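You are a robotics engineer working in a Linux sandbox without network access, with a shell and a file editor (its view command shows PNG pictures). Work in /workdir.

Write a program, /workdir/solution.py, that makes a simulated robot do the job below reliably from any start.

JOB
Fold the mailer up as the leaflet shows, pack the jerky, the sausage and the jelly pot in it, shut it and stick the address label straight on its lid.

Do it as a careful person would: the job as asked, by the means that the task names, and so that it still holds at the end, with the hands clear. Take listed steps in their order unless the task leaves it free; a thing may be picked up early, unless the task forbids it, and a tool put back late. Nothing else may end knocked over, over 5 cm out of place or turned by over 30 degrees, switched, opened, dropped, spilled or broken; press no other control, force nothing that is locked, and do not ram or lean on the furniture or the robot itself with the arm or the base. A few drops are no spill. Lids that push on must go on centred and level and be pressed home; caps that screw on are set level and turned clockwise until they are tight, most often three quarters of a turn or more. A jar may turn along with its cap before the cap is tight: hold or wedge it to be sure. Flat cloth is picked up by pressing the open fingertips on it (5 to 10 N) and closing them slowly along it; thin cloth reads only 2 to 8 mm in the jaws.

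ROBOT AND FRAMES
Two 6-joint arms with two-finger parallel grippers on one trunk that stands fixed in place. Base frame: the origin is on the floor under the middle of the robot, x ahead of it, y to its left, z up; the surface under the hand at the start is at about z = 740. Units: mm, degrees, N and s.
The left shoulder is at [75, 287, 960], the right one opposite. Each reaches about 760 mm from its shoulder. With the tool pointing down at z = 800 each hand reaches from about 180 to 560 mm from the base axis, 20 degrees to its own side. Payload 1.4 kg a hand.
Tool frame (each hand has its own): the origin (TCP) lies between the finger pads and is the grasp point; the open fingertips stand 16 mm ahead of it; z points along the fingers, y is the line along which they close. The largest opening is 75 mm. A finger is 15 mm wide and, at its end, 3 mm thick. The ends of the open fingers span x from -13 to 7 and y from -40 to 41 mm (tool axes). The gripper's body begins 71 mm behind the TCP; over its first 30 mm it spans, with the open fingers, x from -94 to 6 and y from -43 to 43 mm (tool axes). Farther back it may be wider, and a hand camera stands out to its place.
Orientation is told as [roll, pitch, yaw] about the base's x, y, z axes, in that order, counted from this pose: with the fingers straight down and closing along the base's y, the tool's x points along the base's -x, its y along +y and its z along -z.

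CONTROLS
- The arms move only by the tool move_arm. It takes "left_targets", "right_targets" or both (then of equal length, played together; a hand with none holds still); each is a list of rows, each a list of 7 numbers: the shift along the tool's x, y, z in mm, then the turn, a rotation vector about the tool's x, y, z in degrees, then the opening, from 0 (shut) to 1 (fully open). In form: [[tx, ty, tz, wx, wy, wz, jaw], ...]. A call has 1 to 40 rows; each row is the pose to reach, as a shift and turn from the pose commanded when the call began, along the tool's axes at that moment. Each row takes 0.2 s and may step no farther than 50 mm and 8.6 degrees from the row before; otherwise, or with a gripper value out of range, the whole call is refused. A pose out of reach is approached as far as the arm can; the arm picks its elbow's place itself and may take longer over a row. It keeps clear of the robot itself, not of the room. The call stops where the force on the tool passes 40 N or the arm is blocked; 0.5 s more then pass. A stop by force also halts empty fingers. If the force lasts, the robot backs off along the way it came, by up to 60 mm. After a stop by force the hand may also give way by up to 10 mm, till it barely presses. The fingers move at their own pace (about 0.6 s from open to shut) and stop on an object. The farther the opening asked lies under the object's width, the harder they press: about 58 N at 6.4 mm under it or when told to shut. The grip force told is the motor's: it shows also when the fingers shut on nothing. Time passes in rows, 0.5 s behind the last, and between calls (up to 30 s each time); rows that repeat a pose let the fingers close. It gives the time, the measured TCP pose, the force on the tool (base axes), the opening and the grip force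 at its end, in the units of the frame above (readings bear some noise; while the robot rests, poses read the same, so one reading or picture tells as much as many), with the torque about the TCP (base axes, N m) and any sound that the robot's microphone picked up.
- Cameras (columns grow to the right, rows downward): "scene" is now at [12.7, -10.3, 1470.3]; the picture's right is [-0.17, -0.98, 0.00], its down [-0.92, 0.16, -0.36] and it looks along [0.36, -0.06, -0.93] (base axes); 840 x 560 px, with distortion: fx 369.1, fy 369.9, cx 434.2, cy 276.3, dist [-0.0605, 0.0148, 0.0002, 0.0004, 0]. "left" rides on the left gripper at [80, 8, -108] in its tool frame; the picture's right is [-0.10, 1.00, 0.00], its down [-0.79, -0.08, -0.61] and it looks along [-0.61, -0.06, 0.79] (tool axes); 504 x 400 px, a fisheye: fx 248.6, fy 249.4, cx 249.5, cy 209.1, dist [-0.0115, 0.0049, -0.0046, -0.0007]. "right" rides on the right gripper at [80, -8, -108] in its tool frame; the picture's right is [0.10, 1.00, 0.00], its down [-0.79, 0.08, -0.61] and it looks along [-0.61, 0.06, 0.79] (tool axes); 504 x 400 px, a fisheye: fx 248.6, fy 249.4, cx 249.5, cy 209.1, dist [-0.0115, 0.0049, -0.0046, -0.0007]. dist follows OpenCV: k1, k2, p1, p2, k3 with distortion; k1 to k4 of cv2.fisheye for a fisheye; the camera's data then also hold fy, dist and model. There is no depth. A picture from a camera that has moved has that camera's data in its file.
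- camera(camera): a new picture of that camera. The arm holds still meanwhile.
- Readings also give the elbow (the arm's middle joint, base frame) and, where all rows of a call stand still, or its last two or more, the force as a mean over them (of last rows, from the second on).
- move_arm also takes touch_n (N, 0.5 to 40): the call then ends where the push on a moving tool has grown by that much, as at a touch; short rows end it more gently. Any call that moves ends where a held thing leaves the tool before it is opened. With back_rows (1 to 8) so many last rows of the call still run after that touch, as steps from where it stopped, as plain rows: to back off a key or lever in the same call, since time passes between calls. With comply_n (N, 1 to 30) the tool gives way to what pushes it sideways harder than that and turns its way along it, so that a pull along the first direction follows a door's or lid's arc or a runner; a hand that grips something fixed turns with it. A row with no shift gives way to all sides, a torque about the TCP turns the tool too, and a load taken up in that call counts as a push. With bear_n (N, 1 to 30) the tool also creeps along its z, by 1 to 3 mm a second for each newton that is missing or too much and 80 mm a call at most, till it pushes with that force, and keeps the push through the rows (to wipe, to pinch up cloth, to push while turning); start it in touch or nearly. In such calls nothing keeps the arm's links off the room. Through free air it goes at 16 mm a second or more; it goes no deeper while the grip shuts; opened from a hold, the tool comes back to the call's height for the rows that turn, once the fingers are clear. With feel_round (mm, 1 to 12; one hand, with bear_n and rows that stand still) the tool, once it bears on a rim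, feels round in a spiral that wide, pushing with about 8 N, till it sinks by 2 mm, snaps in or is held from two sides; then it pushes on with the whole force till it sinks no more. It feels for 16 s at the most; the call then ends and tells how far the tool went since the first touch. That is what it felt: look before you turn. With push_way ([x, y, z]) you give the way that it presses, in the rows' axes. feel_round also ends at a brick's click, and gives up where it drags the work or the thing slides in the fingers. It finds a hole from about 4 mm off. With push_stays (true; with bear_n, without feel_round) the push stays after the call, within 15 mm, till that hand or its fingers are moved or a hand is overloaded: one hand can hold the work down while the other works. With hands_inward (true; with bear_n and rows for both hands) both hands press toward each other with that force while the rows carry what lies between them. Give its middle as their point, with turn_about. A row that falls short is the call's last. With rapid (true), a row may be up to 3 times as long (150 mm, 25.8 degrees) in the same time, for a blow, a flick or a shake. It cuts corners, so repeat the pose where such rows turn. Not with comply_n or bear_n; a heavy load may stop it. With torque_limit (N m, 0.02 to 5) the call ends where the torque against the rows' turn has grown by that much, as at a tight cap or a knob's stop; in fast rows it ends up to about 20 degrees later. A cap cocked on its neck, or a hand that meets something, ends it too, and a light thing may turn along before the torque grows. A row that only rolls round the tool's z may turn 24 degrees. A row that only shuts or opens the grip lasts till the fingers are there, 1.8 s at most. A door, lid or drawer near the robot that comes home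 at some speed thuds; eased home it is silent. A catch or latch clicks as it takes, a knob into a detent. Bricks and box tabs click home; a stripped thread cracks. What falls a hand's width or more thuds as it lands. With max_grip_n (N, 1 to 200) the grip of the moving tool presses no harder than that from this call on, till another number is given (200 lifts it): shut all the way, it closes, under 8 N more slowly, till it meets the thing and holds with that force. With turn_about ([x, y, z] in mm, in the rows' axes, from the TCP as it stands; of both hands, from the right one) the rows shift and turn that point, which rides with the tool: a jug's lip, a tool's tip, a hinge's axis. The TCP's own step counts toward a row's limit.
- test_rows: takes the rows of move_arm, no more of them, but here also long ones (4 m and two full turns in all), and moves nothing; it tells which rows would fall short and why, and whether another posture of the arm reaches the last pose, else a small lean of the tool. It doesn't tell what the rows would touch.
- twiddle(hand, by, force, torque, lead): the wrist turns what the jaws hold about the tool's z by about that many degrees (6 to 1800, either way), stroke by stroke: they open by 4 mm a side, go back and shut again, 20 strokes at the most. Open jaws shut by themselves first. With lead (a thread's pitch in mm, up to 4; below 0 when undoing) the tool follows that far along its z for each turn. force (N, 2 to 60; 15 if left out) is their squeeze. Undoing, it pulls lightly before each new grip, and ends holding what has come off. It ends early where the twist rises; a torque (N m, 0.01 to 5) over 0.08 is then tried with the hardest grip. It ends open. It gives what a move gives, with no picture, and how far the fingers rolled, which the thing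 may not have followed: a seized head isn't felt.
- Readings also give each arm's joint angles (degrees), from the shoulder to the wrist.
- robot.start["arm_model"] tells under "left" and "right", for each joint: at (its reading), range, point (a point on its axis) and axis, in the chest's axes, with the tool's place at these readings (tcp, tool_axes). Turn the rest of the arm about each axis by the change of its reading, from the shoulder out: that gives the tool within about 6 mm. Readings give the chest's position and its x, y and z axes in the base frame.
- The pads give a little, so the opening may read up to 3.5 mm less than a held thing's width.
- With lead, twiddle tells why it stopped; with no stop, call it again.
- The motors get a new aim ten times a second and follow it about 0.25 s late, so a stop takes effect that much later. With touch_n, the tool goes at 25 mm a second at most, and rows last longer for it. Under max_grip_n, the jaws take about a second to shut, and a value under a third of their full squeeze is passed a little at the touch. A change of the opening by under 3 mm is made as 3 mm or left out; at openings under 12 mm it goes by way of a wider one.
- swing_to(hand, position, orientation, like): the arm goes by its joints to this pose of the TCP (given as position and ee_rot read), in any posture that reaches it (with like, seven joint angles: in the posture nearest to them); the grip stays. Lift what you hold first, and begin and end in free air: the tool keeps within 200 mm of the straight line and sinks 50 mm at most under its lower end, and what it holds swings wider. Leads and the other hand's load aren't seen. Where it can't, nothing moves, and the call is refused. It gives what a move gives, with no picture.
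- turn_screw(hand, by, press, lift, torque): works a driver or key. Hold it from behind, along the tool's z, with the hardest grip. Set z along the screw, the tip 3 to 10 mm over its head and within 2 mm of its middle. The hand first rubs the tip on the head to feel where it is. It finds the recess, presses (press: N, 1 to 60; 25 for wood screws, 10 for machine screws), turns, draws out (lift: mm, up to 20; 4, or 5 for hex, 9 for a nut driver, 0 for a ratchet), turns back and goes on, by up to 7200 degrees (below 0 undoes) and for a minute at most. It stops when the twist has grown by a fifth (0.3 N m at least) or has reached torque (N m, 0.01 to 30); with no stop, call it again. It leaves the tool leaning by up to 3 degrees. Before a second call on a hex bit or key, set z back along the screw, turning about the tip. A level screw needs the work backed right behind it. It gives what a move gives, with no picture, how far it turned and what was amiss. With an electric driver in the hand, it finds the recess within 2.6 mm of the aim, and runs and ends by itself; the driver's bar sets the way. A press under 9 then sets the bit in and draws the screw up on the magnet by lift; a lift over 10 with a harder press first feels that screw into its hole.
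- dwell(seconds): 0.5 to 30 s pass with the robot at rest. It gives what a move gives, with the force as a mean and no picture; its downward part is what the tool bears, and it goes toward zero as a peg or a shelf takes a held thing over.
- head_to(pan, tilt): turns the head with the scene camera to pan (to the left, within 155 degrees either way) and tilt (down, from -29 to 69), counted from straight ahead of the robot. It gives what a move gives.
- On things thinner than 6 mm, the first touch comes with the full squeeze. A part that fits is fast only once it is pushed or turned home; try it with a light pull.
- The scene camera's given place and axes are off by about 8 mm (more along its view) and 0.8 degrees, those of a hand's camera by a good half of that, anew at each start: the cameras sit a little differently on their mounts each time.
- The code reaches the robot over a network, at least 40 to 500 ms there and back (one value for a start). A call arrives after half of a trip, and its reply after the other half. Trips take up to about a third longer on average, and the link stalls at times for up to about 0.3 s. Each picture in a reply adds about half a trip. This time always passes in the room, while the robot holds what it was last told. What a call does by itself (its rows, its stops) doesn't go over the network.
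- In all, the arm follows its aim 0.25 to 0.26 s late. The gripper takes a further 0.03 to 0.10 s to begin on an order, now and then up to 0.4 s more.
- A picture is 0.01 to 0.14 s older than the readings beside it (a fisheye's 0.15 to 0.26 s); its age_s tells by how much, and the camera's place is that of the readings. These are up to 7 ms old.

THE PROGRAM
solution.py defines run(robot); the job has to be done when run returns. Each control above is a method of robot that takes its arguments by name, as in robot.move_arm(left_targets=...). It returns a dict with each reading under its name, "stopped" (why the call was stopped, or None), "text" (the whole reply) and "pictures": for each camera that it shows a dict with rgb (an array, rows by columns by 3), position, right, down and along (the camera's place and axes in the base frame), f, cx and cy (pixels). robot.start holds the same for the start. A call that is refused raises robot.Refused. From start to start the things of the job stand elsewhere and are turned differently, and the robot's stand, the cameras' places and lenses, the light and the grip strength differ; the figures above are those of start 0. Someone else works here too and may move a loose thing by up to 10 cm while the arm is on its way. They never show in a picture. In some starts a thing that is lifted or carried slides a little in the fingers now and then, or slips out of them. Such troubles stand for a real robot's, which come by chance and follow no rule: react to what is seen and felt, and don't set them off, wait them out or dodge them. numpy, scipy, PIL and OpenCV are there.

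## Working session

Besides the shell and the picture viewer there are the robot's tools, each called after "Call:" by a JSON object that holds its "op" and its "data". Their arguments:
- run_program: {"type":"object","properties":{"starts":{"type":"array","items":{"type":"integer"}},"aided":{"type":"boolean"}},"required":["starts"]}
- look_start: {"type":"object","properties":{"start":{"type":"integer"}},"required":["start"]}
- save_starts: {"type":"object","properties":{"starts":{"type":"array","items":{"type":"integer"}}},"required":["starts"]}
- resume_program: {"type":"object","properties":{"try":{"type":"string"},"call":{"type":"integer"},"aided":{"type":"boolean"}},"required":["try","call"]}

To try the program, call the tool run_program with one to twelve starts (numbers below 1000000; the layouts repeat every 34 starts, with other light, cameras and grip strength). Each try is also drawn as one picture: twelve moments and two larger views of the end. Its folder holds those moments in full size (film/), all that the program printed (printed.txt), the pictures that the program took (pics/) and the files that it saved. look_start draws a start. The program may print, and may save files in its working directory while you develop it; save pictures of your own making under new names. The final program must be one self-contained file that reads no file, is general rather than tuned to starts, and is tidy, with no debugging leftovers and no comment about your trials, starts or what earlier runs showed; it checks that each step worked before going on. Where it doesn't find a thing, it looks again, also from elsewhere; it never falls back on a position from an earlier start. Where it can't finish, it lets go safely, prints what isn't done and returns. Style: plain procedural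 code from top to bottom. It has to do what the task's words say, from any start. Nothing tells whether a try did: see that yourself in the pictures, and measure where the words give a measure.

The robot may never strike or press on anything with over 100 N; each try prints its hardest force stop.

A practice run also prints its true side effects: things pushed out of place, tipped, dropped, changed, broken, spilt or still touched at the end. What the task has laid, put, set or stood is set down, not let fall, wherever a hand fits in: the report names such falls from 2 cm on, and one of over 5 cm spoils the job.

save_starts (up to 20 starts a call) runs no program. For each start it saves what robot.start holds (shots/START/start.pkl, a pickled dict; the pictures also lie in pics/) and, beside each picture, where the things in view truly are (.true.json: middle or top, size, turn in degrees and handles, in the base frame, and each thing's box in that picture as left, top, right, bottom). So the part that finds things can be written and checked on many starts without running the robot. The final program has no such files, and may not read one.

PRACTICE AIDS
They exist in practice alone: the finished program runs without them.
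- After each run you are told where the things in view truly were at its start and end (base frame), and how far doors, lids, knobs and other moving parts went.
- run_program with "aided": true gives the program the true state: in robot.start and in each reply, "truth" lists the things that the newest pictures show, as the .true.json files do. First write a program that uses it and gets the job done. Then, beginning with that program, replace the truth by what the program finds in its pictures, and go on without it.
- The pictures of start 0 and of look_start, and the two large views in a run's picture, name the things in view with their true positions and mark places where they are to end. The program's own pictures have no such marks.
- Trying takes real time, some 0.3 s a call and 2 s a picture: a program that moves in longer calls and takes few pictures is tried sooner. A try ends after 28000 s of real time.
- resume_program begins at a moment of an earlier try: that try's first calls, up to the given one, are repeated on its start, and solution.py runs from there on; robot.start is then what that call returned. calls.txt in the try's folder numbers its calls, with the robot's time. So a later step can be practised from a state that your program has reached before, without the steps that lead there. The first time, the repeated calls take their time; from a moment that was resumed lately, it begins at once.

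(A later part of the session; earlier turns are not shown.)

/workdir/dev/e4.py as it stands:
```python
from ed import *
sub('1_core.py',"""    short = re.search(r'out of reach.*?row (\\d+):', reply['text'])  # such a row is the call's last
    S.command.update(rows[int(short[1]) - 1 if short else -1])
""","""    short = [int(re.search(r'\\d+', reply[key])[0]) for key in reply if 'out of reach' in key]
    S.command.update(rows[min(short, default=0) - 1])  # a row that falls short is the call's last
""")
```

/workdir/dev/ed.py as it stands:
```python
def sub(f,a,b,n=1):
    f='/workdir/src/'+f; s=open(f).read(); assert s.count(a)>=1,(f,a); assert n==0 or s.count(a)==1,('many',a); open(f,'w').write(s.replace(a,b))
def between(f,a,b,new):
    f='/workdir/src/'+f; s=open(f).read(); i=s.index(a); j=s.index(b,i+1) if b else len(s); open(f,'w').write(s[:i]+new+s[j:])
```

```bash
cd /workdir; cat src/3_room.py src/7_label.py
```

```text
# ---------------------------------------------------------------- finding and carrying the foods

GRIP_FORCE = 8
GRIP_HEIGHT = {'sausage': 9, 'jerky': 7, 'jelly pot': 14}  # of the fingertips over the thing's foot
MAP_CORNER, MAP_CELL, MAP_SHAPE = vec(0, -900), 4, (450, 250)


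def locate(name, near=None):
    """Find a food or the label, near a place or anywhere on its side of the table, from several sides if need be."""
    hand = 'right' if name == 'label' else 'left'
    s, best = SIDE[hand], None
    region = ((450, s * 270), 380) if near is None else (near, 140)
    for spot, camera in product((None, (400, 330), (400, 130), (330, 480)), ('scene', hand)):
        if spot and camera == 'scene':
            travel(hand, tip(vec(spot[0], s * spot[1], 960), DOWN, OPEN))
        found = find_thing(take_picture(camera), name, *region)
        if found and found.place[0] < S.table.back and (not best or found.score > best.score):
            best = found
        if best and best.score > (.65 if name == 'label' else .5):
            break
    if not best:
        raise Failure(f'the {name} was not found')
    S.things[name] = best
    return best


def locate_nearby(name):
    """Find a food with the left hand's camera near where it was, or else anywhere."""
    found = find_thing(take_picture('left'), name, S.things[name].place, 130)
    if not found or found.score < .5:
        park('left')
        return locate(name)
    S.things[name] = found
    return found


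def rectangle(place, turn, length, width):
    corners = vec([1, 1, 0], [-1, 1, 0], [-1, -1, 0], [1, -1, 0]) * (length / 2, width / 2, 0)
    return place + corners @ rot(Z, turn).T


def footprint(name):
    return rectangle(S.things[name].place, S.things[name].turn, *THINGS[name].size[:2])


def label_way(label):
    """The direction from the label's free end, which faces the robot, into the feeder."""
    way = rot(Z, label.turn) @ X
    return way * np.sign(way[0])


def feeder_outline():
    label = S.things['label']
    return closed_line(rectangle(label.place + 42 * label_way(label), label.turn, 120, 120), 10)


def room_from(polygons):
    """A function that tells how far points on the table lie from the nearest of these polygons."""
    taken = draw(MAP_SHAPE, [(polygon[:, :2] - MAP_CORNER) / MAP_CELL for polygon in polygons])
    distance = cv2.distanceTransform(1 - taken, cv2.DIST_L2, 5).clip(0, 100) * MAP_CELL
    return lambda points: sample(distance, (points[..., :2] - MAP_CORNER) / MAP_CELL)


def room_from_others(name):
    return room_from([footprint(other) for other in FOODS if other != name and other not in S.packed])


def holding_pose(name, place, R, lift=0):
    return tip(place + Z * (GRIP_HEIGHT[name] + lift), R)


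def holding_ease(name, place, R, room, lifts=(0, 45, 90)):
    """The ease of coming down on a place with these tool axes; `room` is that from the other foods."""
    balls = holding_pose(name, place, R)[0] + HAND_BALLS[:, :3] @ R.T
    clear = np.maximum(room(balls), balls[:, 2] - TABLE_Z - 38) - HAND_BALLS[:, 3]
    return min(clear.min(), *(ease('left', holding_pose(name, place, R, lift)) for lift in lifts)) - S.wariness[name]


def closing_across(turn, tilt):
    """Tool axes that close across the direction `turn`."""
    way = rot(Z, turn) @ X
    return tilted(-way, tilt, way)


def grasps(name, tilts=(0, 10, 20), thing=None, least=4):
    """Tool axes with which the left hand can take a food where it lies, or as `thing` would lie; the best first."""
    thing, room, options = thing or S.things[name], room_from_others(name), []
    fingers = rectangle(-6.5 * X, 0, 27, THINGS[name].size[1] + 28)
    for turn in range(0, 360, 20) if name == 'jelly pot' else (thing.turn, thing.turn + 180):
        finger_room = room(thing.place + fingers @ rot(Z, turn).T).min()
        for tilt in tilts:
            R = closing_across(turn, tilt)
            spare = holding_ease(name, thing.place, R, room)
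            if spare > least:
                options.append((abs(tilt) - min(20, spare) - 4 * min(12, finger_room), R))
    return [R for _, R in sorted(options, key=lambda option: option[0])]


def drag_nearer(name):
    """Take a food that no proper grasp reaches by one end, askew if need be, and drag it along the table."""
    thing, room, (length, width, _) = S.things[name], room_from_others(name), THINGS[name].size
    shift, options = 80 * unit(vec(430, 340, TABLE_Z) - thing.place), []
    for along, flip, skew, tilt in product((1, -1), (0, 180), range(-20, 21, 10), range(-30, 51, 10)):
        end, R = thing.place + rot(Z, thing.turn) @ X * along * .6 * (length - width), closing_across(thing.turn + flip + skew, tilt)
        spare = min(holding_ease(name, end + share * shift, R, room, (0, 45)) for share in (0, .5, 1))
        options.append((10 * min(4, spare) - abs(skew) - abs(tilt) / 3, end, R))
    _, end, R = max(options, key=lambda option: option[0])
    travel('left', (*holding_pose(name, end, R, 45)[:2], OPEN), 100)
    move('left', holding_pose(name, end, R, 2), step=10)
    jaws('left', 0, GRIP_FORCE)
    move('left', holding_pose(name, end + shift, R, 2), step=10)
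    jaws('left', OPEN)
    lift_off('left', height=70)
    thing.place = thing.place + shift


def pick(name, plan):
    """Take a food with the left hand. plan() gives the tool axes to use and what else goes with them."""
    width = THINGS[name].size[1]
    for _ in range(5):
        choice = plan()
        if not choice:
            return None
        R, place, turn = choice[0], S.things[name].place, S.things[name].turn
        travel('left', (*holding_pose(name, place, R, 60)[:2], min(OPEN, width + 22)), 100)
        seen = locate_nearby(name)
        turned = 0 if name == 'jelly pot' else wrap(2 * (seen.turn - turn)) / 2
        if np.linalg.norm(seen.place - place) > 15 or abs(turned) > 8:
            continue
        R = rot(Z, turned) @ R
        over, down = (holding_pose(name, seen.place, R, lift) for lift in (40, 0))
        travel('left', (*over[:2], min(OPEN, width + 22)), 0 if np.linalg.norm(where('left') - place) < 100 else 100)
        trail = (where('left') - over[0] - R @ TIP) * (1, 1, 0)
        if move('left', (down[0] - .7 * trail, R, None), step=12):
            S.wariness[name] += 6  # something was in the way: the next grasp has to have more room
        if where('left')[2] < TABLE_Z + GRIP_HEIGHT[name] + 7:
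            jaws('left', 0, GRIP_FORCE)
            if abs(jaw_gap('left') - width) < 9:
                move('left', holding_pose(name, seen.place, R, 48), step=15)
                if holds(name):
                    return rot(Z, -turned) @ R, *choice[1:]
            jaws('left', min(OPEN, width + 22))
        move('left', holding_pose(name, seen.place, R, 90))
        locate_nearby(name)
    raise Failure(f'the {name} could not be picked up')


def holds(name):
    return abs(jaw_gap('left') - THINGS[name].size[1]) < 12


def lies_in(name, keep_out):
    return keep_out(closed_line(footprint(name), 10)).min() < 4


def free_spot(name, keep_out):
    """A grasp for a food and the handiest place outside `keep_out` where that grasp can set it."""
    thing, others = S.things[name], room_from_others(name)
    outline = closed_line(footprint(name), 15) - thing.place
    places = vec(450, 450, TABLE_Z) + square(260, 13).reshape(-1, 3)
    options = []
    for turn in [0] if name == 'jelly pot' else np.arange(0, 180, 15):
        points = places[:, None] + outline @ rot(Z, turn).T
        on_table = (points[..., 0].min(1) > S.table.front + 8) & (points[..., 1].max(1) < S.table.left - 12) & \
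                   (points[..., 0].max(1) < S.table.back - 15)
        room = np.minimum(keep_out(points).min(1) - 12, others(points).min(1) - 30)
        cost = np.abs(np.hypot(*(places - shoulder('left'))[:, :2].T) - 350).clip(110) - 3 * room.clip(0, 12) + \
            .15 * np.linalg.norm(places - thing.place, axis=1)
        options += [(cost[i], places[i], turn) for i in np.flatnonzero(on_table & (room > 0))]
    ways, spare = [R for tilt in (0, 10, 20, -10, 30, -20, 40, -30, 50) for R in grasps(name, [tilt])[:2]], None
    for _, place, turn in sorted(options, key=lambda option: option[0])[:100]:
        spins = sorted(range(-150, 151, 30), key=abs) if name == 'jelly pot' else (turn, turn + 180)
        choice = next(((R, place, spin) for R, spin in product(ways, spins)
                       if holding_ease(name, place, rot(Z, spin) @ R, others) > 4), None)
        if choice and grasps(name, thing=SimpleNamespace(place=place, turn=thing.turn + turn), least=10):
            return choice
        spare = spare or choice
    return spare if lies_in(name, keep_out) else None


def set_aside(name, keep_out):
    """Move a food to a free place within easy reach."""
    choice = pick(name, lambda: free_spot(name, keep_out))
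    if choice:
        R, place, spin = choice
        R = rot(Z, spin) @ R
        travel('left', holding_pose(name, place, R, 48))
        if holds(name):
            move('left', holding_pose(name, place, R, 12), holding_pose(name, place, R), step=10)
        jaws('left', min(OPEN, THINGS[name].size[1] + 20))
        move('left', holding_pose(name, place, R, 90))
        S.things[name].place = place
    else:
        drag_nearer(name)
    locate_nearby(name)


# ---------------------------------------------------------------- making room and laying out the blank

BLANK_MIDDLE = vec(0, 45, 0)
BLANK_RADIUS = 280
CREEP = .35
DRAG_POINTS = [(x, y) for x in (-65, 65) for y in (-96, 0, 96, 165, 220, 280)] + [(x, 0) for x in (-210, -135, 135, 210)]


def choose_spots():
    """Where the floor is to lie for the walls, for the right side and for the rest: clear of the feeder."""
    x = max(385, S.table.front + 80)
    dx, y = (feeder_outline() - (x, 0, 0))[:, :2].T

    def clear_of_disc(radius):
        return np.max(y + np.sqrt((radius ** 2 - dx ** 2).clip(0)), where=np.abs(dx) < radius, initial=-999)

    def clear_of_strip(near, far, width):
        return np.max(y + width, where=(dx > near) & (dx < far), initial=-30)

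    walls = max(clear_of_strip(-70, 150, 271), clear_of_disc(BLANK_RADIUS + 12) - BLANK_MIDDLE[1], clear_of_disc(265))
    right = max(walls, clear_of_strip(-70, 150, 387), clear_of_strip(-180, 300, 345))
    S.spots = {'walls': (x, walls, 0), 'right': (x, right, -90), 'rest': (x, clear_of_strip(-200, 200, 250), -90)}


def blank_route():
    """Poses of the blank's middle from where it lies to its place for the walls: first shifted, then turned."""
    x, y, yaw = S.spots['walls']
    start, goal = box_point(*BLANK_MIDDLE), vec(x, y, TABLE_Z) + BLANK_MIDDLE
    corner = vec(start[0], goal[1], TABLE_Z) if goal[1] > start[1] else vec(goal[0], start[1], TABLE_Z)
    corner = (start + goal) / 4 + corner / 2
    turn = wrap(yaw - S.box['yaw'])
    route = [(middle, S.box['yaw']) for a, b in ((start, corner), (corner, goal))
             for middle in np.linspace(a, b, int(np.linalg.norm(b - a) / 20) + 1, endpoint=False)]
    return route + [(goal, S.box['yaw'] + part) for part in np.linspace(0, turn, int(abs(turn) / 6) + 2)]


def work_area():
    """Room from all that the card and the hands will sweep on the table."""
    boxes = []
    for middle, yaw in blank_route():
        x, y, _ = middle - rot(Z, yaw) @ BLANK_MIDDLE
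        boxes.append({**S.box, 'x': x, 'y': y, 'yaw': yaw})
    for x, y, yaw in np.linspace(S.spots['walls'], S.spots['right'], 13):
        boxes.append({**S.box, 'x': x, 'y': y, 'yaw': yaw, 'back': 90, 'front': 90})
    x, y, _ = S.spots['walls']
    rest = S.spots['rest'][1]
    hands = [rectangle(vec(x + ahead, start + width / 2, 0), 0, depth, width)
             for ahead, depth, start, width in ((42, 150, y, 450), (35, 150, rest, 380), (170, 660, rest, 310))]
    return room_from(hands + [rim for box in boxes for rim in np.split(card_points(box)[0], RIM_ENDS)])


def make_room():
    """Move the foods that lie where the mailer is to be folded."""
    locate('label')
    choose_spots()
    for name in FOODS:
        locate(name)
    keep_out = work_area()
    for _ in range(10):
        in_the_way = [name for name in FOODS if lies_in(name, keep_out)]
        if not in_the_way:
            return
        set_aside(next((name for name in in_the_way if free_spot(name, keep_out)), in_the_way[0]), keep_out)
    raise Failure('the foods could not be moved out of the way')


def drag_poses(points, route, card):
    """Both hands' poses with their fingertips on two points of the blank, as far as they can follow its route.

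    The fingertips creep on the card, so they go farther than it is meant to; they must not leave it.
    """
    poses, last, (first_middle, first_yaw) = [], None, route[0]
    for middle, yaw in route:
        spots = middle + CREEP * (middle - first_middle) + \
            (np.c_[points, (3, 3)] - BLANK_MIDDLE) @ rot(Z, yaw + CREEP * (yaw - first_yaw)).T
        crept, apart = first_middle + (spots - middle) @ rot(Z, yaw - first_yaw), spots[0] - spots[1]
        if apart[1] < 120 or np.linalg.norm(apart) < 185 or spots[:, 0].min() < S.table.front + 20 or \
                card(crept[:, None, None] + square(15, 15)).max() > 4:
            break
        pair = {}
        for hand, spot, way in zip(SIDE, spots, unit(spots - last + 1e-6) if poses else np.zeros((2, 3))):
            p, R, _ = tip(spot, tilted(-SIDE[hand] * unit(apart), 20, rot(Z, -35 * SIDE[hand]) @ (shoulder(hand) - spot)))
            if min(ease(hand, (p + lift * Z, R)) for lift in (0, 70)) < 10:
                return poses
            pair[hand] = SimpleNamespace(p=p, R=R, pressed=lean(hand, (p, R, 0), 5 * way - 10 * Z))
            if ease(hand, pair[hand].pressed) < 0:
                return poses
        poses, last = poses + [pair], spots
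    return poses


def drag_blank():
    """Press both hands on the blank and take it as far along its route as they can."""
    route, card = blank_route(), room_from(np.split(card_points(S.box)[0], RIM_ENDS))
    pairs = sorted(product(DRAG_POINTS, repeat=2), key=lambda pair: -np.hypot(*np.subtract(*pair)))
    poses = max((drag_poses(pair, route, card) for pair in pairs), key=len)
    if len(poses) < 2:
        raise Failure('the blank lies out of reach')
    move_hands({hand: [(first.p + 70 * Z, first.R, 0)] for hand, first in poses[0].items()}, step=40)
    move_hands({hand: [(poses[0][hand].p + 10 * Z, None, 0), poses[0][hand].pressed] for hand in SIDE}, step=15)
    move_hands({hand: [pair[hand].pressed for pair in poses[1:]] for hand in SIDE}, step=15)
    lift_off('left', 'right', height=70)
    middle, yaw = route[len(poses) - 1]
    S.box['x'], S.box['y'], _ = middle - rot(Z, yaw) @ BLANK_MIDDLE
    S.box['yaw'] = wrap(yaw)


def is_at(spot, slack):
    x, y, yaw = S.spots[spot]
    return np.hypot(S.box['x'] - x, S.box['y'] - y) < slack and abs(wrap(S.box['yaw'] - yaw)) < 5


def lay_out_blank():
    """Bring the blank in front of the robot, its lid to the left."""
    park('left', 'right')
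    for _ in range(14):
        look('left', 'right')
        if is_at('walls', 15):
            return park('left', 'right')
        drag_blank()
    raise Failure('the blank could not be laid out')


# ---------------------------------------------------------------- the label

LABEL_SPOT = vec(25, 0, 69)  # on the lid, beside the print
LABEL_REACH = 68  # of the held label beyond the fingertips
LABEL_DROOP = 5
LABELLING_X = 460


def push_mailer_away():
    """The hand that lays the label needs room before the mailer. Two fingertips push it there and square it."""
    way = rot(Z, 3) @ X
    for _ in range(4):
        lack, wall = LABELLING_X - S.box['x'], box_point(0, -68, 25)
        if lack < 15 and S.box['yaw'] > -93:
            return

        def at(ahead, up=0, force=0):
            return lean('left', tip(wall + ahead * way + up * Z, tilted(way, 8, -way), 70), force * way)

        lack = np.clip(lack - 22, 0, 70)
        travel('left', at(-30, 85))
        move('left', at(-30), at(0, 0, 2), at(lack, 0, 2.5), step=12)
        move('left', at(lack - 25, 5), at(lack - 25, 85), step=20)
        S.box['x'], S.box['y'], _ = box_point(0, 0, 0) + (lack + 22) * way
        park('left')
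        look('left')


def label_grip(way, point, tilt, swing, camera, gap):
    """The right hand's lower fingertip at `point`. The plane between the jaws dips toward `way`; the hand swings in it."""
    R = tilted(way, tilt, camera * np.cross(Z, way))
    upward = np.sign(R[2, 1])
    return tip(point, rot(upward * R[:, 1], swing) @ R, gap, y=-upward * gap / 2)


def taking_poses(grip, label):
    """Under the label's free end, up with it between the jaws, and off its backing."""
    way = label_way(label)
    end = label.place + THINGS['label'].face * Z - 42 * way
    return [label_grip(way, end + ahead * way + height * Z, *grip, gap) for ahead, height, gap in (
        (-12, 40, 45), (-12, -12, 45), (13, -20, 45), (13, -10, 45), (11, -2, 45), (13, 6, 45),
        *((13, 6, gap) for gap in range(40, -1, -5)), (13, 6, 0), (18, 20, 0), (26, 40, 0), (30, 65, 0), (30, 78, 0))]


def laying_poses(grip, reach=LABEL_REACH, aside=0):
    """The label's far end onto the lid, the rest after it, and the fingers out from under it."""
    (c, s), far = cos_sin(50), 40
    return [label_grip(box_way(0, 1, 0), box_point(*(LABEL_SPOT + (aside, far - back, height))), tilt, *grip[1:], gap)
            for back, height, tilt, gap in (
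                (reach * s, reach * c + 35, 50, 0), (reach * s, reach * c + 12, 50, 0), (reach * s, reach * c, 50, 0),
                (reach * .88, 30, 55, 0), (reach * .95, 16, 58, 0), (reach * .98, 7, 60, 0),
                (reach * .98, 7, 60, 8), (reach * .98, 7, 60, 16), (92, 7, 60, 16), (100, 70, 45, 16))]


def showing_pose(grip):
    return label_grip(box_way(0, 1, 0), box_point(25, -20, 150), 75, *grip[1:], 0)


def best_grip(label):
    """The ease, in taking and laying, of the best tilt, swing and camera's side for the label; and those."""
    options = []
    for grip in product((45, 40, 35, 30), range(-15, 46, 15), (1, -1)):
        poses = *taking_poses(grip, label), showing_pose(grip), *laying_poses(grip)
        room = min(8, *(ease('right', pose) for pose in poses))
        options.append((3 * room + grip[0] - .3 * abs(grip[1]), room, grip))
    return max(options)[1:]


def shifted(thing, shift):
    return SimpleNamespace(place=thing.place + shift, turn=thing.turn)


def way_out_for_feeder(label):
    """How far to the right the feeder has to slide for its label to be within reach; None if it can stay."""
    right = np.cross(label_way(label), Z)
    shifts = [distance * right for distance in range(0, 200, 20)
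              if not distance or label.place[1] - distance > S.table.right + 90]
    eases = [best_grip(shifted(label, shift))[0] for shift in shifts]
    return shifts[np.argmax(eases)] if eases[0] < min(-3, max(eases)) else None


def slide_feeder(label, shift):
    """Push the feeder that carries this label sideways with two fingertips."""
    way = unit(shift)
    side = label.place + 42 * label_way(label) - 60 * way + 25 * Z

    def at(ahead, up=0):
        return tip(side + ahead * way + up * Z, tilted(way, 25, way), 70, x=7)

    travel('right', at(-20, 85))
    move('right', at(-20), at(0), step=10)
    for _ in range(40):
        ahead = (where('right', vec(7, 0, TIP[2])) - side) @ way
        if ahead > shift @ way - 7:
            break
        follow('right', [at(ahead + 10)], 25)
    move('right', at(ahead - 30), at(ahead - 30, 85), step=20)
    park('right')


def take_label():
    """Peel the label off its feeder; gives the grip, or None if the feeder was not where it was thought to be."""
    before = S.things['label']
    _, grip = best_grip(before)
    p, R, gap = taking_poses(grip, before)[0]
    travel('right', (p + vec(50, 0, 20), R, gap), 130)
    move('right', (p, R, gap))
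    seen = find_thing(take_picture('right'), 'label', before.place, 60)
    if not seen or seen.score < .65:
        park('right')
        locate('label', before.place)
        return None
    S.things['label'] = seen
    if np.linalg.norm(seen.place - before.place) > 15 or abs(wrap(2 * (seen.turn - before.turn))) > 16:
        return None
    poses = taking_poses(grip, seen)
    move('right', *poses[1:3], step=10)
    move('right', *poses[3:], step=4)
    return grip


def held_label(grip):
    """Show the label to the scene camera: how far it is turned, reaches out and lies to the left, or None."""
    travel('right', showing_pose(grip), 150)
    view = take_picture('scene')
    p, R = true_pose('right', read_joints('right'), S.errors['right'])
    upward, fingertips = R[:, 1] * np.sign(R[2, 1]), p + R @ TIP
    along = rot(upward, -grip[1]) @ R[:, 2]
    plane = np.column_stack([along, np.cross(upward, along), upward]) @ rot(Y, LABEL_DROOP)
    layers, middle = [colour(view, 'white')], fingertips + (LABEL_REACH - 42) * plane[:, 0]
    _, middle, turn = match(view, layers, label_stencil, middle, 24, range(-40, 41, 5), 3, plane)
    score, middle, turn = match(view, layers, label_stencil, middle, 6, turn + np.arange(-5, 5.1, .5), 1, plane)
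    ahead, aside, _ = (middle - fingertips) @ plane @ rot(Z, turn)
    return (turn, np.clip(ahead + 42, 60, 80), aside) if score > .35 else None


def press_label(y, gap):
    """The left fingertips over the label and pressing on it: shut on its middle line, or open near its edges."""
    way = box_way(0, 1, 0) if gap else box_way(1, 0, 0)
    point, R = box_point(*(LABEL_SPOT + y * Y)), tilted(way, 35, -way)
    return tip(point + 12 * Z, R, gap), lean('left', tip(point, R, gap), -6 * Z)


def lay_label(grip):
    """Lay the label on the lid, true to its edges, and pin it while the fingers leave; tells whether it was held."""
    held = held_label(grip)
    if not held:
        return False
    turn, reach, aside = held
    poses = laying_poses((grip[0], grip[1] - turn, grip[2]), reach, aside)
    move('right', *poses[:2], step=10)
    move('right', *poses[2:6], step=4)
    over, down = press_label(15, 0)
    beside = (over[0] + box_way(-130, 15, 25), *over[1:])
    travel('left', beside)
    move('left', over, step=20)
    move('left', down, step=10)
    move('right', *poses[6:9], step=3)
    move('left', over, beside, step=15)
    move('right', poses[9], step=15)
    return True


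def stick_label():
    push_mailer_away()
    home = locate('label', S.things['label'].place)
    shift = way_out_for_feeder(home)
    if shift is not None:
        slide_feeder(home, shift)
        locate('label', home.place + shift)
    for _ in range(4):
        grip = take_label()
        laid = grip and lay_label(grip)
        park('right')
        if laid:
            break
    else:
        raise Failure('the label could not be brought to the lid')
    for gap, rows in ((0, (0, -18, -36, 36)), (40, (36, 18, 0, -18, -36))):
        for y in rows:
            over, down = press_label(y, gap)
            move('left', over, step=20)
            move('left', down, down, over, step=10)
    lift_off('left', height=60)
    park('left')
    if shift is not None:
        slide_feeder(S.things['label'], -shift)
    view = look('left', 'right')[0]
    label = find_thing(view, 'label', box_point(*LABEL_SPOT), 60, LABEL_SPOT[2] - THINGS['label'].face)
    if not label or abs(wrap(2 * (label.turn - S.box['yaw'] - 90))) > 10:
        raise Failure('the label is not seen to lie straight on the lid')
```

```bash
cd /workdir; cat dev/harness.py dev/stub.py; cat dev/t46.py; cd dev; python t46.py 114; python t46.py 111
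```

```text
import sys,os,glob,pickle,time,traceback; sys.path.insert(0,'/workdir/dev')
import numpy as np, cv2, main
from main import *
np.set_printoptions(precision=1,suppress=True,linewidth=200)
SH={'front':('front wall','F'),'back':('back wall','B'),'lid':('lid','lid'),'flap':('tuck flap','tf')}
for s in('left','right'):
    for a,b,c in(('front ear','front ear','fe'),('back ear','back ear','be'),('wing','lid wing','w'),('outer','outer wall','o'),('top','wall top','t'),('inner','inner wall','i')): SH[f'{s} {a}']=(f'{s} {b}',s[0]+c)
H=SimpleNamespace(n=0,truth={},now={},last={},verbose=0,dump=0,k=0)
def tang(n):
    t=H.now.get('mailer '+SH[n][0]); return t['now'] if t else None
def changes():
    o=[]; m=H.now.get('mailer')
    if m:
        v=(*m['centre'],m['yaw'],m['tilt'])
        if np.abs(np.subtract(v,H.last.get('M',0))).max()>1.5: H.last['M']=v; o.append('M%.0f,%.0f,%.0f y%.0f t%.0f'%(v[0],v[1],v[2]-741,v[3],v[4]))
    for n in SH:
        a=tang(n)
        if a is not None and abs(a-H.last.get(n,0))>1.4: H.last[n]=a; o.append(f'{SH[n][1]}={a:.0f}')
    for n in FOODS+('address label','label feeder'):
        t=H.now.get(n)
        if t and n not in getattr(S,'packed',()):
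            v=(*t['centre'],t['yaw'],t['tilt'])
            if np.abs(np.subtract(v,H.last.get(n,0))).max()>2: H.last[n]=v; o.append(n[:5]+'%.0f,%.0f,%.0f y%.0f t%.0f'%(v[0],v[1],v[2]-740,v[3],v[4]))
    return ' '.join(o)
def caller():
    f=[x for x in traceback.extract_stack() if x.filename.endswith('main.py') and x.name not in('call','send','move','move_hands','jaws','dwell','take_picture','travel','park','look','follow','lift_off','both_hands','<listcomp>')]
    return f'{f[-1].name[:12]}:{f[-1].lineno}' if f else ''
class Spy:
    def __init__(s,r): s.r=r; s.start=r.start; s.Refused=r.Refused
    def __getattr__(s,n):
        def f(**k):
            r=getattr(s.r,n)(**k); H.n+=1
            if r.get('truth') is not None: H.now={t['name']:t for t in r['truth']}; H.truth.update(H.now)
            c=changes(); x=[f'{k}:{r[k]}'[:150] for k in r if 'out of reach' in k or k=='heard']+([f"STOP {r['stopped']}"[:110]] if r.get('stopped') else [])
            if (c and n!='camera') or x or (H.verbose and n=='move_arm'):
                hs=[h for h in SIDE if h+'_targets' in k]; old=S.reply; t=''
                if hs and hasattr(S,'box'):
                    S.reply=r; t=' '.join(f"{h[0]}{in_box(where(h)).round().astype(int)}g{jaw_gap(h):.0f}".replace('  ',' ') for h in hs); S.reply=old
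                print(f"  {H.n} {caller()} {c}",t,*x)
            elif c: print(f"  {H.n} seen {c}")
            return r
        return f
def overlay(v,lines=True):
    im=v.rgb[...,::-1].copy(); g=np.log(.45)/np.log(np.clip(np.median(im)/255,.1,.8)); im=(255*(im/255.)**min(1,g)).astype(np.uint8)
    im=cv2.resize(im,None,fx=2,fy=2,interpolation=cv2.INTER_CUBIC); uv=project(v,card_points(S.box)[0])*2+.5
    for p in np.split(uv,RIM_ENDS)*lines: cv2.polylines(im,[(p*16).astype(np.int32)],True,(0,255,0),1,cv2.LINE_AA,4)
    return im
_look=main.look
def look(*a,**k):
    t0=time.process_time(); before=dict(S.box); V=_look(*a,**k); m=H.truth.get('mailer'); o=''
    if m:
        T={n:(H.truth.get('mailer '+SH[n][0]) or {}).get('now') for n in SH}
        o=f"err {S.box['x']-m['centre'][0]:.1f},{S.box['y']-m['centre'][1]:.1f},{wrap(S.box['yaw']-m['yaw']):.1f} "+' '.join(f"{SH[n][1]}={S.box[n]:.0f}/{T[n]:.0f}" for n in SH if T[n] is not None and (abs(S.box[n]-T[n])>3 or (n.replace(' ','_') in k or n in k) and abs(T[n]-before[n])>3))
    else: o=f"{S.box['x']:.0f},{S.box['y']:.0f},{S.box['yaw']:.0f} "+' '.join(f"{SH[n][1]}={S.box[n]:.0f}" for n in SH if abs(S.box[n]-before[n])>3)
    print(f"  {H.n} LOOK {caller()} d{disagreement(V[0]):.3f} {time.process_time()-t0:.1f}s",o)
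    est=dict(S.box)
    if H.cheat:
        for n in SH:
            if tang(n) is not None or SH[n][0] and H.truth.get('mailer '+SH[n][0]): S.box[n]=H.truth['mailer '+SH[n][0]]['now']
    if H.dump: pickle.dump(dict(before=before,after=est,a=a,k=k,table=S.table,truth=dict(H.truth),views=[{x:y for x,y in vars(v).items() if not(isinstance(y,np.ndarray) and y.ndim==2 and y.size>9)} for v in V]),open(f'look{H.n:04d}.pkl','wb'))
    return V
main.look=look
_ft=main.find_thing
def find_thing(view,name,*a,**k):
    f=_ft(view,name,*a,**k); t=H.now.get('address label' if name=='label' else name)
    print(f"  {H.n} find {name} {view.camera}",f and f"{f.score:.2f} "+(f"err {(f.place-t['centre'])[:2]} {wrap(2*(f.turn-t['yaw']-90*(name=='label')))/2*(name!='jelly pot'):.0f}" if t else f"{f.place[:2]} {f.turn}")); return f
main.find_thing=find_thing
_hl=main.held_label
def held_label(g):
    r=_hl(g); print('  held',g,r); return r
main.held_label=held_label
_felt=main.felt
def felt(h,*a):
    f=_felt(h,*a); print('  felt',(f@rot(Z,S.box['yaw'])).round(1),in_box(where(h)).round()); return f
main.felt=felt
def key(r): return vec(r['time'],sum(r['left_position']),sum(r['right_position']),sum(r['left_ee_rot']),sum(r['right_ee_rot']))
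def drive(robot,stop=99,verbose=0,dump=1,steps=None,after=None,cheat=0):
    begin(Spy(robot)); k=0; out=sys.stdout; t00=time.time(); log=[]
    if robot.start['time']>0:
        d=lambda f:np.abs((vec(*map(float,os.path.basename(f)[:-4].split('_')))-key(robot.start))*[.5,3,3,3,3]).sum()-1e-5*(os.path.getmtime(f)-time.time())
        f=min(glob.glob('/workdir/dev/ck2/*.pkl'),key=d); a,b=pickle.load(open(f,'rb')); vars(S).update(a); vars(H).update(b); k=H.k; print('checkpoint',round(d(f),1),k,H.n)
    H.verbose=verbose; H.cheat=cheat; H.dump=dump; steps=steps or main.STEPS
    sys.stdout=open('log.txt','w')
    try:
        for i in range(k,len(steps)+1):
            H.k=i
            if i: pickle.dump(({k:v for k,v in vars(S).items() if k not in('robot','reply')},vars(H)),open('/workdir/dev/ck2/%.1f_%.1f_%.1f_%.1f_%.1f.pkl'%tuple(key(S.reply)),'wb'))
            log.append(f'{i}@{H.n}')
            if i>=min(stop,len(steps)): break
            print(f"== {i} {steps[i][0]} call {H.n} t{S.reply['time']:.0f} real {time.time()-t00:.0f}"); steps[i][1]()
        if after: after()
    except Failure as e: print('FAILURE',e); log.append(f'FAILURE {e}')
    except Exception: traceback.print_exc(file=sys.stdout); log.append(traceback.format_exc()[-500:])
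    finally: sys.stdout.close(); sys.stdout=out
    print(*log,f'real {time.time()-t00:.0f}s')
import sys; sys.path.insert(0,'/workdir/dev')
from harness import *
from harness import drive
def run(robot): drive(robot)
from clr import *
import pickle,glob,re
for run in sorted(glob.glob('/workdir/runs/%s_*'%sys.argv[1])):
    log=open(run+'/log.txt').read(); m=re.search(r'== 10 .* call (\d+)',log)
    if not m: continue
    o=run[-8:]; last={}
    for f in sorted(glob.glob(run+'/look*.pkl')):
        n=int(f[-8:-4])
        if n<=int(m[1]): continue
        T=pickle.load(open(f,'rb'))['truth']; M=T['mailer']; s=''
        for name in FOODS:
            t=T[name]; p=(vec(*t['centre'])-M['centre'])@rot(Z,M['yaw'])
            if np.abs(p[:2]).max()<110 and tuple(t['centre'])!=last.get(name): s+=f" {name[:3]}{p[0]:.0f},{p[1]:.0f},{p[2]:.0f}"+(f" y{wrap(2*(t['yaw']-M['yaw']))/2:.0f}" if name!='jelly pot' else f" t{t['tilt']:.0f}")
            last[name]=tuple(t['centre'])
        if s: o+=f' |{n}'+s
    print(o)
_start30 |534 sau-7,22,19 y-1 |573 sau-8,33,20 y5 jer5,-19,12 y0 |591 jel5,-13,41 t0 |612 sau-8,32,20 y6 jer6,-19,12 y1 jel5,-14,41 t0 |632 sau-7,29,20 y5 jer6,-23,12 y0 jel5,-19,41 t0 |646 sau-7,30,20 y5 jer6,-23,12 y0 jel5,-18,41 t0 |680 jer6,-23,12 y0 jel5,-18,41 t0
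1_start1 |539 sau3,37,19 y-1 |557 sau1,41,20 y0 jer4,-14,12 y-1 |595 jer4,-13,12 y-1 jel5,-13,41 t0 |616 sau1,42,20 y0 jer4,-13,12 y0 jel5,-12,41 t0 |636 sau1,39,20 y0 jer4,-15,12 y0 jel4,-15,41 t0 |650 sau1,39,20 y0 jer4,-15,12 y0 jel4,-15,41 t0 |684 jer4,-15,12 y0 jel5,-14,41 t0
_start12 |536 sau-4,35,20 y2 |554 sau-5,41,20 y0 jer1,-13,12 y0 |572 jel3,-12,41 t0 |593 sau-4,41,20 y0 jer1,-13,12 y0 jel3,-12,41 t0 |613 sau-4,36,20 y-1 jer1,-19,12 y0 jel3,-18,41 t0 |630 sau-4,36,20 y-1 jer1,-19,12 y0 jel3,-18,41 t0 |664 jer-0,-19,12 y-1 jel3,-18,41 t0
_start16 |597 sau-2,32,20 y0 |628 sau-1,41,20 y0 jer2,-14,12 y0 |646 jel0,-12,41 t0 |667 sau-1,41,20 y0 jer1,-15,12 y0 jel0,-12,41 t0 |683 sau-1,41,20 y0 jer1,-15,12 y0 jel-0,-13,41 t0 |697 sau-1,41,20 y0 jer1,-15,12 y0 jel-0,-12,41 t0 |731 jer1,-16,12 y0 jel0,-13,41 t0
_start19 |546 sau2,25,19 y0 |564 sau3,29,20 y0 jer6,-18,12 y-1 |598 jel5,-14,41 t0 |619 sau2,29,20 y0 jer5,-18,12 y-1 jel4,-14,41 t0 |635 sau3,27,20 y-1 jer5,-20,12 y-2 jel4,-16,41 t0 |649 sau3,27,20 y-1 jer4,-20,12 y-2 jel4,-15,41 t0 |683 jer5,-20,12 y-2 jel5,-16,41 t0
_start25 |519 sau7,30,20 y-2 |550 sau8,41,20 y0 jer4,-14,12 y0 |568 jel1,-13,41 t0 |589 sau8,41,20 y0 jer5,-14,12 y0 jel2,-13,41 t0 |605 sau8,38,20 y1 jer5,-17,12 y0 jel2,-17,41 t0 |619 sau9,38,20 y0 jer5,-17,12 y0 jel2,-16,41 t0 |654 jer5,-17,12 y0 jel2,-15,41 t0
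1_start3 |517 sau6,33,20 y-1 |535 sau4,41,20 y0 jer1,-14,12 y0 |553 jel2,-14,41 t0 |574 sau4,41,20 y0 jer1,-14,12 y1 jel2,-14,41 t0 |590 sau4,40,20 y0 jer1,-15,12 y1 jel2,-16,41 t0 |604 sau4,41,20 y0 jer1,-15,12 y0 jel2,-15,41 t0 |639 jer2,-16,12 y0 jel3,-16,41 t0
_start30 |537 sau2,14,19 y0 |555 sau1,25,20 y0 jer10,-7,28 y0 |573 sau1,26,20 y1 jer9,-28,12 y2 jel4,-15,41 t0 |594 sau1,25,20 y1 jer10,-29,12 y2 jel4,-15,41 t0 |610 sau1,25,20 y-3 jer9,-31,12 y2 jel4,-18,41 t0 |624 sau0,24,20 y-3 jer10,-31,12 y2 jel5,-17,41 t0 |658 jer9,-30,12 y1 jel4,-17,41 t0
_start33 |533 sau1,32,20 y1 |551 sau-1,41,20 y0 jer6,-14,12 y2 |569 jel5,-12,41 t0 |590 sau0,41,20 y0 jer6,-13,12 y1 jel5,-12,41 t0 |606 sau-1,40,20 y0 jer6,-15,12 y2 jel4,-14,41 t0 |620 sau-1,41,20 y0 jer6,-14,12 y2 jel5,-12,41 t0 |656 jer7,-14,12 y1 jel5,-12,41 t0
1_start5 |651 sau-1,14,19 y1 |669 sau-4,10,19 y3 jer5,-22,27 y1 |687 jer5,-21,28 y1 jel3,-14,73 t0 |708 sau-4,9,20 y3 jer4,-23,28 y1 jel4,-14,73 t0 |728 sau-4,3,20 y2 jer5,-26,28 y1 jel2,34,49 t136 |742 sau-3,2,20 y2 jer5,-27,28 y2 jel2,31,50 t137 |776 sau-3,-6,20 y1 jer5,-35,28 y1
1_start7 |557 sau9,19,19 y0 |576 sau8,23,20 y0 jer6,-25,12 y1 |594 sau8,24,20 y0 jel3,-17,41 t0 |615 sau7,24,20 y1 jer6,-25,12 y2 jel3,-17,41 t0 |635 sau9,21,20 y0 jer5,-28,12 y1 jel4,-20,41 t0 |652 sau8,21,20 y0 jer5,-27,12 y1 jel4,-20,41 t0 |686 jer5,-28,12 y1 jel3,-20,41 t0
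1_start9 |521 sau1,22,19 y1 |547 sau1,24,20 y0 jer4,-22,12 y0 |565 jel4,-16,41 t0 |586 sau0,24,20 y0 jer4,-22,12 y0 jel5,-16,41 t0 |606 sau1,19,20 y0 jer3,-28,12 y0 jel4,-22,41 t0 |620 sau1,20,20 y0 jer4,-27,12 y0 jel4,-21,41 t0
```

```bash
cd /workdir; cat runs/114_start30/log.txt | cut -c1-220 | head -90; grep -n "def put_in" -A40 dev/e4.py dev/e5.py | head -120
```

```text
== 10 packing the sausage call 516 t1068 real 0
  519 find sausage left 0.75 err [-5.  1.] 0
  523 pick:1049 sausa477,472,56 y171 t1 l[-497  95  48]g36
  524 put_in:1664 sausa320,163,132 y91 t1 l[-189 -61 125]g36
  525 put_in:1667 sausa394,-17,59 y90 t21 l[-8 15 55]g36
  526 put_in:1669 sausa411,-17,22 y89 t20 l[-8 33 16]g36
  527 put_in:1673 sausa407,-17,21 y90 t36 l[-7 34 15]g47
  534 LOOK lies_in_mail:1681 d0.000 0.2s err -7.0,-0.8,-0.0 lid=-7/-10 lt=90/95 li=90/85
  534 find sausage scene 0.75 err [-6. -3.] 0
== 11 packing the jerky call 534 t1106 real 53
  537 find jerky left 0.73 err [-10.  -2.] 0
  544 find jerky left 0.72 err [-9. -2.] -0
  547 find jerky left 0.73 err [-9. -2.] -0
  554 find jerky left 0.73 err [-9. -2.] -0
  557 find jerky left 0.73 err [-9. -3.] -0
  561 pick:1049 jerky274,424,56 y-130 t0 l[-444 -114  53]g52
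  562 put_in:1664 jerky322,159,129 y91 t0 l[-189 -60 125]g52
  563 put_in:1667 jerky370,-33,59 y90 t1 l[ 3 -11 57]g52
  564 put_in:1669 jerky369,-32,41 y90 t5 l[ 2 -12 34]g52
  565 put_in:1671 jerky364,-29,38 y90 t4 l[ -1 -16 32]g52
  566 put_in:1673 jerky364,-29,13 y90 t0 l[ 1 -12 31]g60
  573 LOOK lies_in_mail:1681 d0.000 0.2s err -6.6,-0.3,-0.3 lid=-7/-10 lt=90/95 li=90/85
  573 find jerky scene None
== 12 packing the jelly pot call 573 t1177 real 144
  576 find jelly pot left 0.98 err [-9.  2.] -0
  580 pick:1049 jelly235,532,62 y-103 t1 l[-557 -152  57]g45
  581 put_in:1664 jelly321,161,131 y-153 t1 l[-190 -62 126]g45
  582 put_in:1667 jelly368,-29,87 y-153 t1 l[ 1 -11 83]g45
  583 put_in:1669 jelly370,-29,42 y-153 t1 l[ 2 -11 39]g45
  591 LOOK lies_in_mail:1681 d0.000 0.2s err -6.6,-0.3,-0.3 lid=-7/-10 lt=90/95 li=90/85
  591 find jelly pot scene 0.88 err [ 1. -1.] -0
== 13 folding in the wings of the lid call 591 t1213 real 182
  596 crease_wings:1758 M382,-25,1 y-89 t0 l[-126  77 142]g2 r[126 77 143]g2
  597 crease_wings:1759 M385,-26,1 y-88 t0 lw=86 rw=89 l[-93 44 148]g2 r[ 92 45 150]g2
  598 crease_wings:1762 lw=116 rw=69 l[-75 47 148]g2 r[105 48 150]g2
  600 crease_wings:1762 M387,-26,0 y-90 t0 lw=66 rw=118 l[-102  50 148]g2 r[ 74 50 150]g2
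  602 crease_wings:1764 lw=63 rw=67 l[-104  50 148]g2 r[106 51 150]g2
  612 LOOK look_at_lid:1732 d0.000 2.2s err -6.8,-0.9,0.4 lid=-7/-11 lt=90/95 li=90/85 rw=66/66
== 14 folding in the tuck flap call 612 t1260 real 270
  615 bend_flap:1788 M393,-24,0 y-91 t0 lid=-7 tf=8 l[-11 91 220]g8 STOP stopped in row 2 (left hand): the held thing left the tool; the commanded pose is now the measured one
  616 bend_flap:1788  r[321 -39 225]g75 STOP stopped in row 1 (left hand): the held thing left the tool; the commanded pose is now the measured one
  618 bend_flap:1789 M396,-25,0 y-90 t0 lid=-9 tf=18 l[-13 93 218]g2
  619 bend_flap:1790 M406,-28,1 y-90 t0 lid=-18 tf=105 l[-12 95 186]g2
  621 bend_flap:1792 lid=-15 tf=58 l[-11 98 207]g2
  622 bend_flap:1793 lid=-13 l[-13 97 206]g40
  632 LOOK look_at_lid:1732 d0.000 2.5s err -7.5,-0.7,-0.3 tf=56/58 lt=90/95 li=90/85
== 15 shutting the lid call 632 t1305 real 337
  635 enter_wings:1823 lid=-8 lw=106 rw=103 l[-78 58 142]g50 r[ 78 55 142]g50
  636 enter_wings:1825 M404,-29,0 y-89 t0 lid=44 l[-80  0 105]g42 r[ 81  0 103]g41
  637 enter_wings:1828 lid=59 lw=104 l[-87 -5 94]g28 r[88 -4 93]g28
  639 enter_wings:1830 M402,-29,0 y-89 t0 B=91 lid=37 lw=88 rw=88 l[-160  11 143]g60 r[159 12 146]g60
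  646 LOOK look_at_lid:1732 d0.000 2.6s err -7.3,-1.5,-0.1 lid=42/37 tf=53/58 lt=90/95 li=90/85
  652 tuck_flap:1862 tf=63 l[ 56 -25 161]g75
  653 tuck_flap:1862 tf=71 l[ 55 -25 152]g75
  654 tuck_flap:1862 tf=80 l[ 54 -21 143]g75
  655 tuck_flap:1862 lid=41 tf=92 l[ 54 -17 128]g75
  656 tuck_flap:1862 lid=42 tf=97 l[ 55 -16 128]g65
  657 tuck_flap:1862 lid=48 tf=101 l[ 55 -18 120]g60
  658 tuck_flap:1862 lid=51 tf=106 l[ 55 -18 118]g56
  659 tuck_flap:1862 lid=53 tf=114 l[ 56 -17 113]g54
  660 tuck_flap:1862 tf=118 l[ 57 -16 110]g54
  661 tuck_flap:1862 tf=121 l[ 58 -15 108]g52
  663 tuck_flap:1862 lid=56 l[ 59 -19 102]g53
  665 tuck_flap:1862 tf=118 l[ 59 -22 101]g53
  666 tuck_flap:1862 lid=62 tf=112 l[ 59 -27 97]g53
  667 tuck_flap:1862 lid=66 tf=105 l[ 57 -30 95]g56
  668 tuck_flap:1862 lid=73 tf=102 l[ 55 -35 87]g62
  669 tuck_flap:1862 M400,-27,0 y-90 t0 lid=78 tf=100 l[ 53 -42 81]g73
  670 tuck_flap:1867 lid=91 tf=88 lw=89 l[ 52 -44 63]g73
  680 LOOK look_at_lid:1732 d0.000 2.5s err -7.3,-1.8,-0.2 lid=99/91 tf=95/88 lw=66/89 lt=90/95 li=90/85
== 16 sticking the label on call 680 t1438 real 530
  687 LOOK push_mailer_:1935 d0.000 0.1s err 70.3,4.8,2.7 lt=90/95 li=90/85
  688 find label scene 0.87 err [-7. -2.] 0
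  697 slide_feeder:2005 addre240,-361,75 y-102 t0 label281,-369,37 y-102 t0 r[ 280 -198  20]g70
  698 slide_feeder:2005 addre239,-369,75 y-101 t0 label279,-377,38 y-101 t0 r[ 288 -198  19]g70
  699 slide_feeder:2005 addre237,-379,75 y-101 t0 label277,-387,37 y-101 t0 r[ 297 -206  22]g70
  700 slide_feeder:2005 addre235,-389,75 y-101 t0 label275,-397,38 y-101 t0 r[ 307 -205  21]g70
  701 slide_feeder:2005 addre233,-401,75 y-101 t0 label273,-409,38 y-101 t0 r[ 318 -212  23]g70
  702 slide_feeder:2005 addre230,-413,75 y-101 t0 label271,-421,37 y-101 t0 r[ 329 -214  23]g70
  703 slide_feeder:2005 addre227,-426,75 y-101 t0 label268,-434,38 y-101 t0 r[ 342 -219  21]g70
  704 slide_feeder:2005 addre225,-438,75 y-102 t0 label265,-446,38 y-102 t0 r[ 353 -221  23]g70
  705 slide_feeder:2005 addre223,-448,75 y-101 t0 label263,-456,37 y-101 t0 r[ 363 -223  21]g70
  708 find label scene 0.76 err [-6.9 -1. ] 0
  710 take_label:2016  r[ 408 -299 136]g45 right hand out of reach, approached as far as the arm can:row 2 (row 2: the arm would meet the robot's body; short by 11.0 mm and 0.0 degrees)
  713 find label right 0.69 err [-3.9  3. ] -1
  714 take_label:2026  r[ 406 -299 133]g45 right hand out of reach, approached as far as the arm can:row 1 (row 1: the arm would meet the robot's body; short by 5.0 mm and 0.0 degrees)
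  held (45, 45, 1) None
  723 take_label:2016  r[ 403 -296 136]g45 right hand out of reach, approached as far as the arm can:row 2 (row 2: the arm would meet the robot's body; short by 13.0 mm and 0.0 degrees)
  726 find label right 0.66 err [-3.9  3. ] -1
  727 take_label:2026  r[ 403 -296 136]g45 right hand out of reach, approached as far as the arm can:row 1 (row 1: the arm would meet the robot's body; short by 9.0 mm and 0.0 degrees)
dev/e5.py:6:def put_in(name, R):
dev/e5.py-7-    """Set the food in the left hand down in the mailer; tells whether it was still held then."""
dev/e5.py-8-    place, leaning = box_point(*PACKING[name][0]), rot(box_way(1, 0, 0), PACKING[name][1])
dev/e5.py-9-    camera_side = R[:, 0] @ rot(Z, S.box['yaw'])
dev/e5.py-10-    R = rot(Z, 180 - np.degrees(np.arctan2(camera_side[1], camera_side[0]))) @ R
dev/e5.py-11-
dev/e5.py-12-    def at(lift, off=0):
dev/e5.py-13-        return tip(place + off + lift * leaning @ Z, leaning @ R)
dev/e5.py-14-
dev/e5.py-15-    way_in = [tip(box_point(-190, -60, 130), R), tip(box_point(0, -50, 130), R), at(80, box_way(0, -8, 20))]
dev/e5.py-16-    travel('left', way_in[0])
dev/e5.py-17-    if not holds(name):
dev/e5.py-18-        return False
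dev/e5.py-19-    move('left', *way_in[1:], at(45))
dev/e5.py-20-    off = .7 * (place + 45 * leaning @ Z - where('left')) * (1, 1, 0)
dev/e5.py-21-    move('left', at(0, off), step=10)
dev/e5.py-22-    if where('left')[2] > place[2] + 9:  # a finger stands on what is in there: come down in front of it
dev/e5.py-23-        move('left', at(40), at(40, box_way(0, -9, 0)), at(0, box_way(0, -9, 0)), at(0, off), step=10)
dev/e5.py-24-    held = holds(name)
dev/e5.py-25-    jaws('left', THINGS[name].size[1] + 9)
dev/e5.py-26-    move('left', at(55), step=15)
dev/e5.py-27-    move('left', *way_in[::-1])
dev/e5.py-28-    return held
dev/e5.py-29-
dev/e5.py-30-
dev/e5.py-31-''')
dev/e5.py-32-sub('4_fold.py',"""    move(side, behind_wing(side, 85, -10), behind_wing(side, 85, -10, 20), behind_wing(side, 85, -10, 20, 180), step=12)
dev/e5.py-33-    lift_off(side, height=40)
dev/e5.py-34-""","""    move(side, behind_wing(side, 85, -10), behind_wing(side, 85, -10, 20), behind_wing(side, 85, -10, 20, 185), step=12)
dev/e5.py-35-    move(side, behind_wing(side, 85, -10, -80, 195))
dev/e5.py-36-""")
dev/e5.py-37-between('4_fold.py','def roll_over','def regain_side','''def roll_over(side, shift):
dev/e5.py-38-    """Bend the inner wall over the ears with one finger, while the other keeps the outer wall up."""
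dev/e5.py-39-    move(side, *(rolling(side, shift, 90, 45, 2.5, gap) for gap in range(0, 76, 15)), step=10)
dev/e5.py-40-    move(side, *(rolling(side, shift, *stage) for stage in (
dev/e5.py-41-        (105, 42, 4, 75), (120, 36, 4, 75), (135, 28, 4, 75), (150, 18, 4, 75), (165, 8, 4, 75), (185, 0, 4, 72))), step=10)
dev/e5.py-42-
dev/e5.py-43-
dev/e5.py-44-def roll_down(side, shift):
dev/e5.py-45-    move(side, *(rolling(side, shift, angle, 0, force, gap) for angle, force, gap in (
dev/e5.py-46-        (200, 3, 62), (212, 3, 52), (225, 2, 44), (240, 1, 34), (250, 1, 30))), step=6)
```

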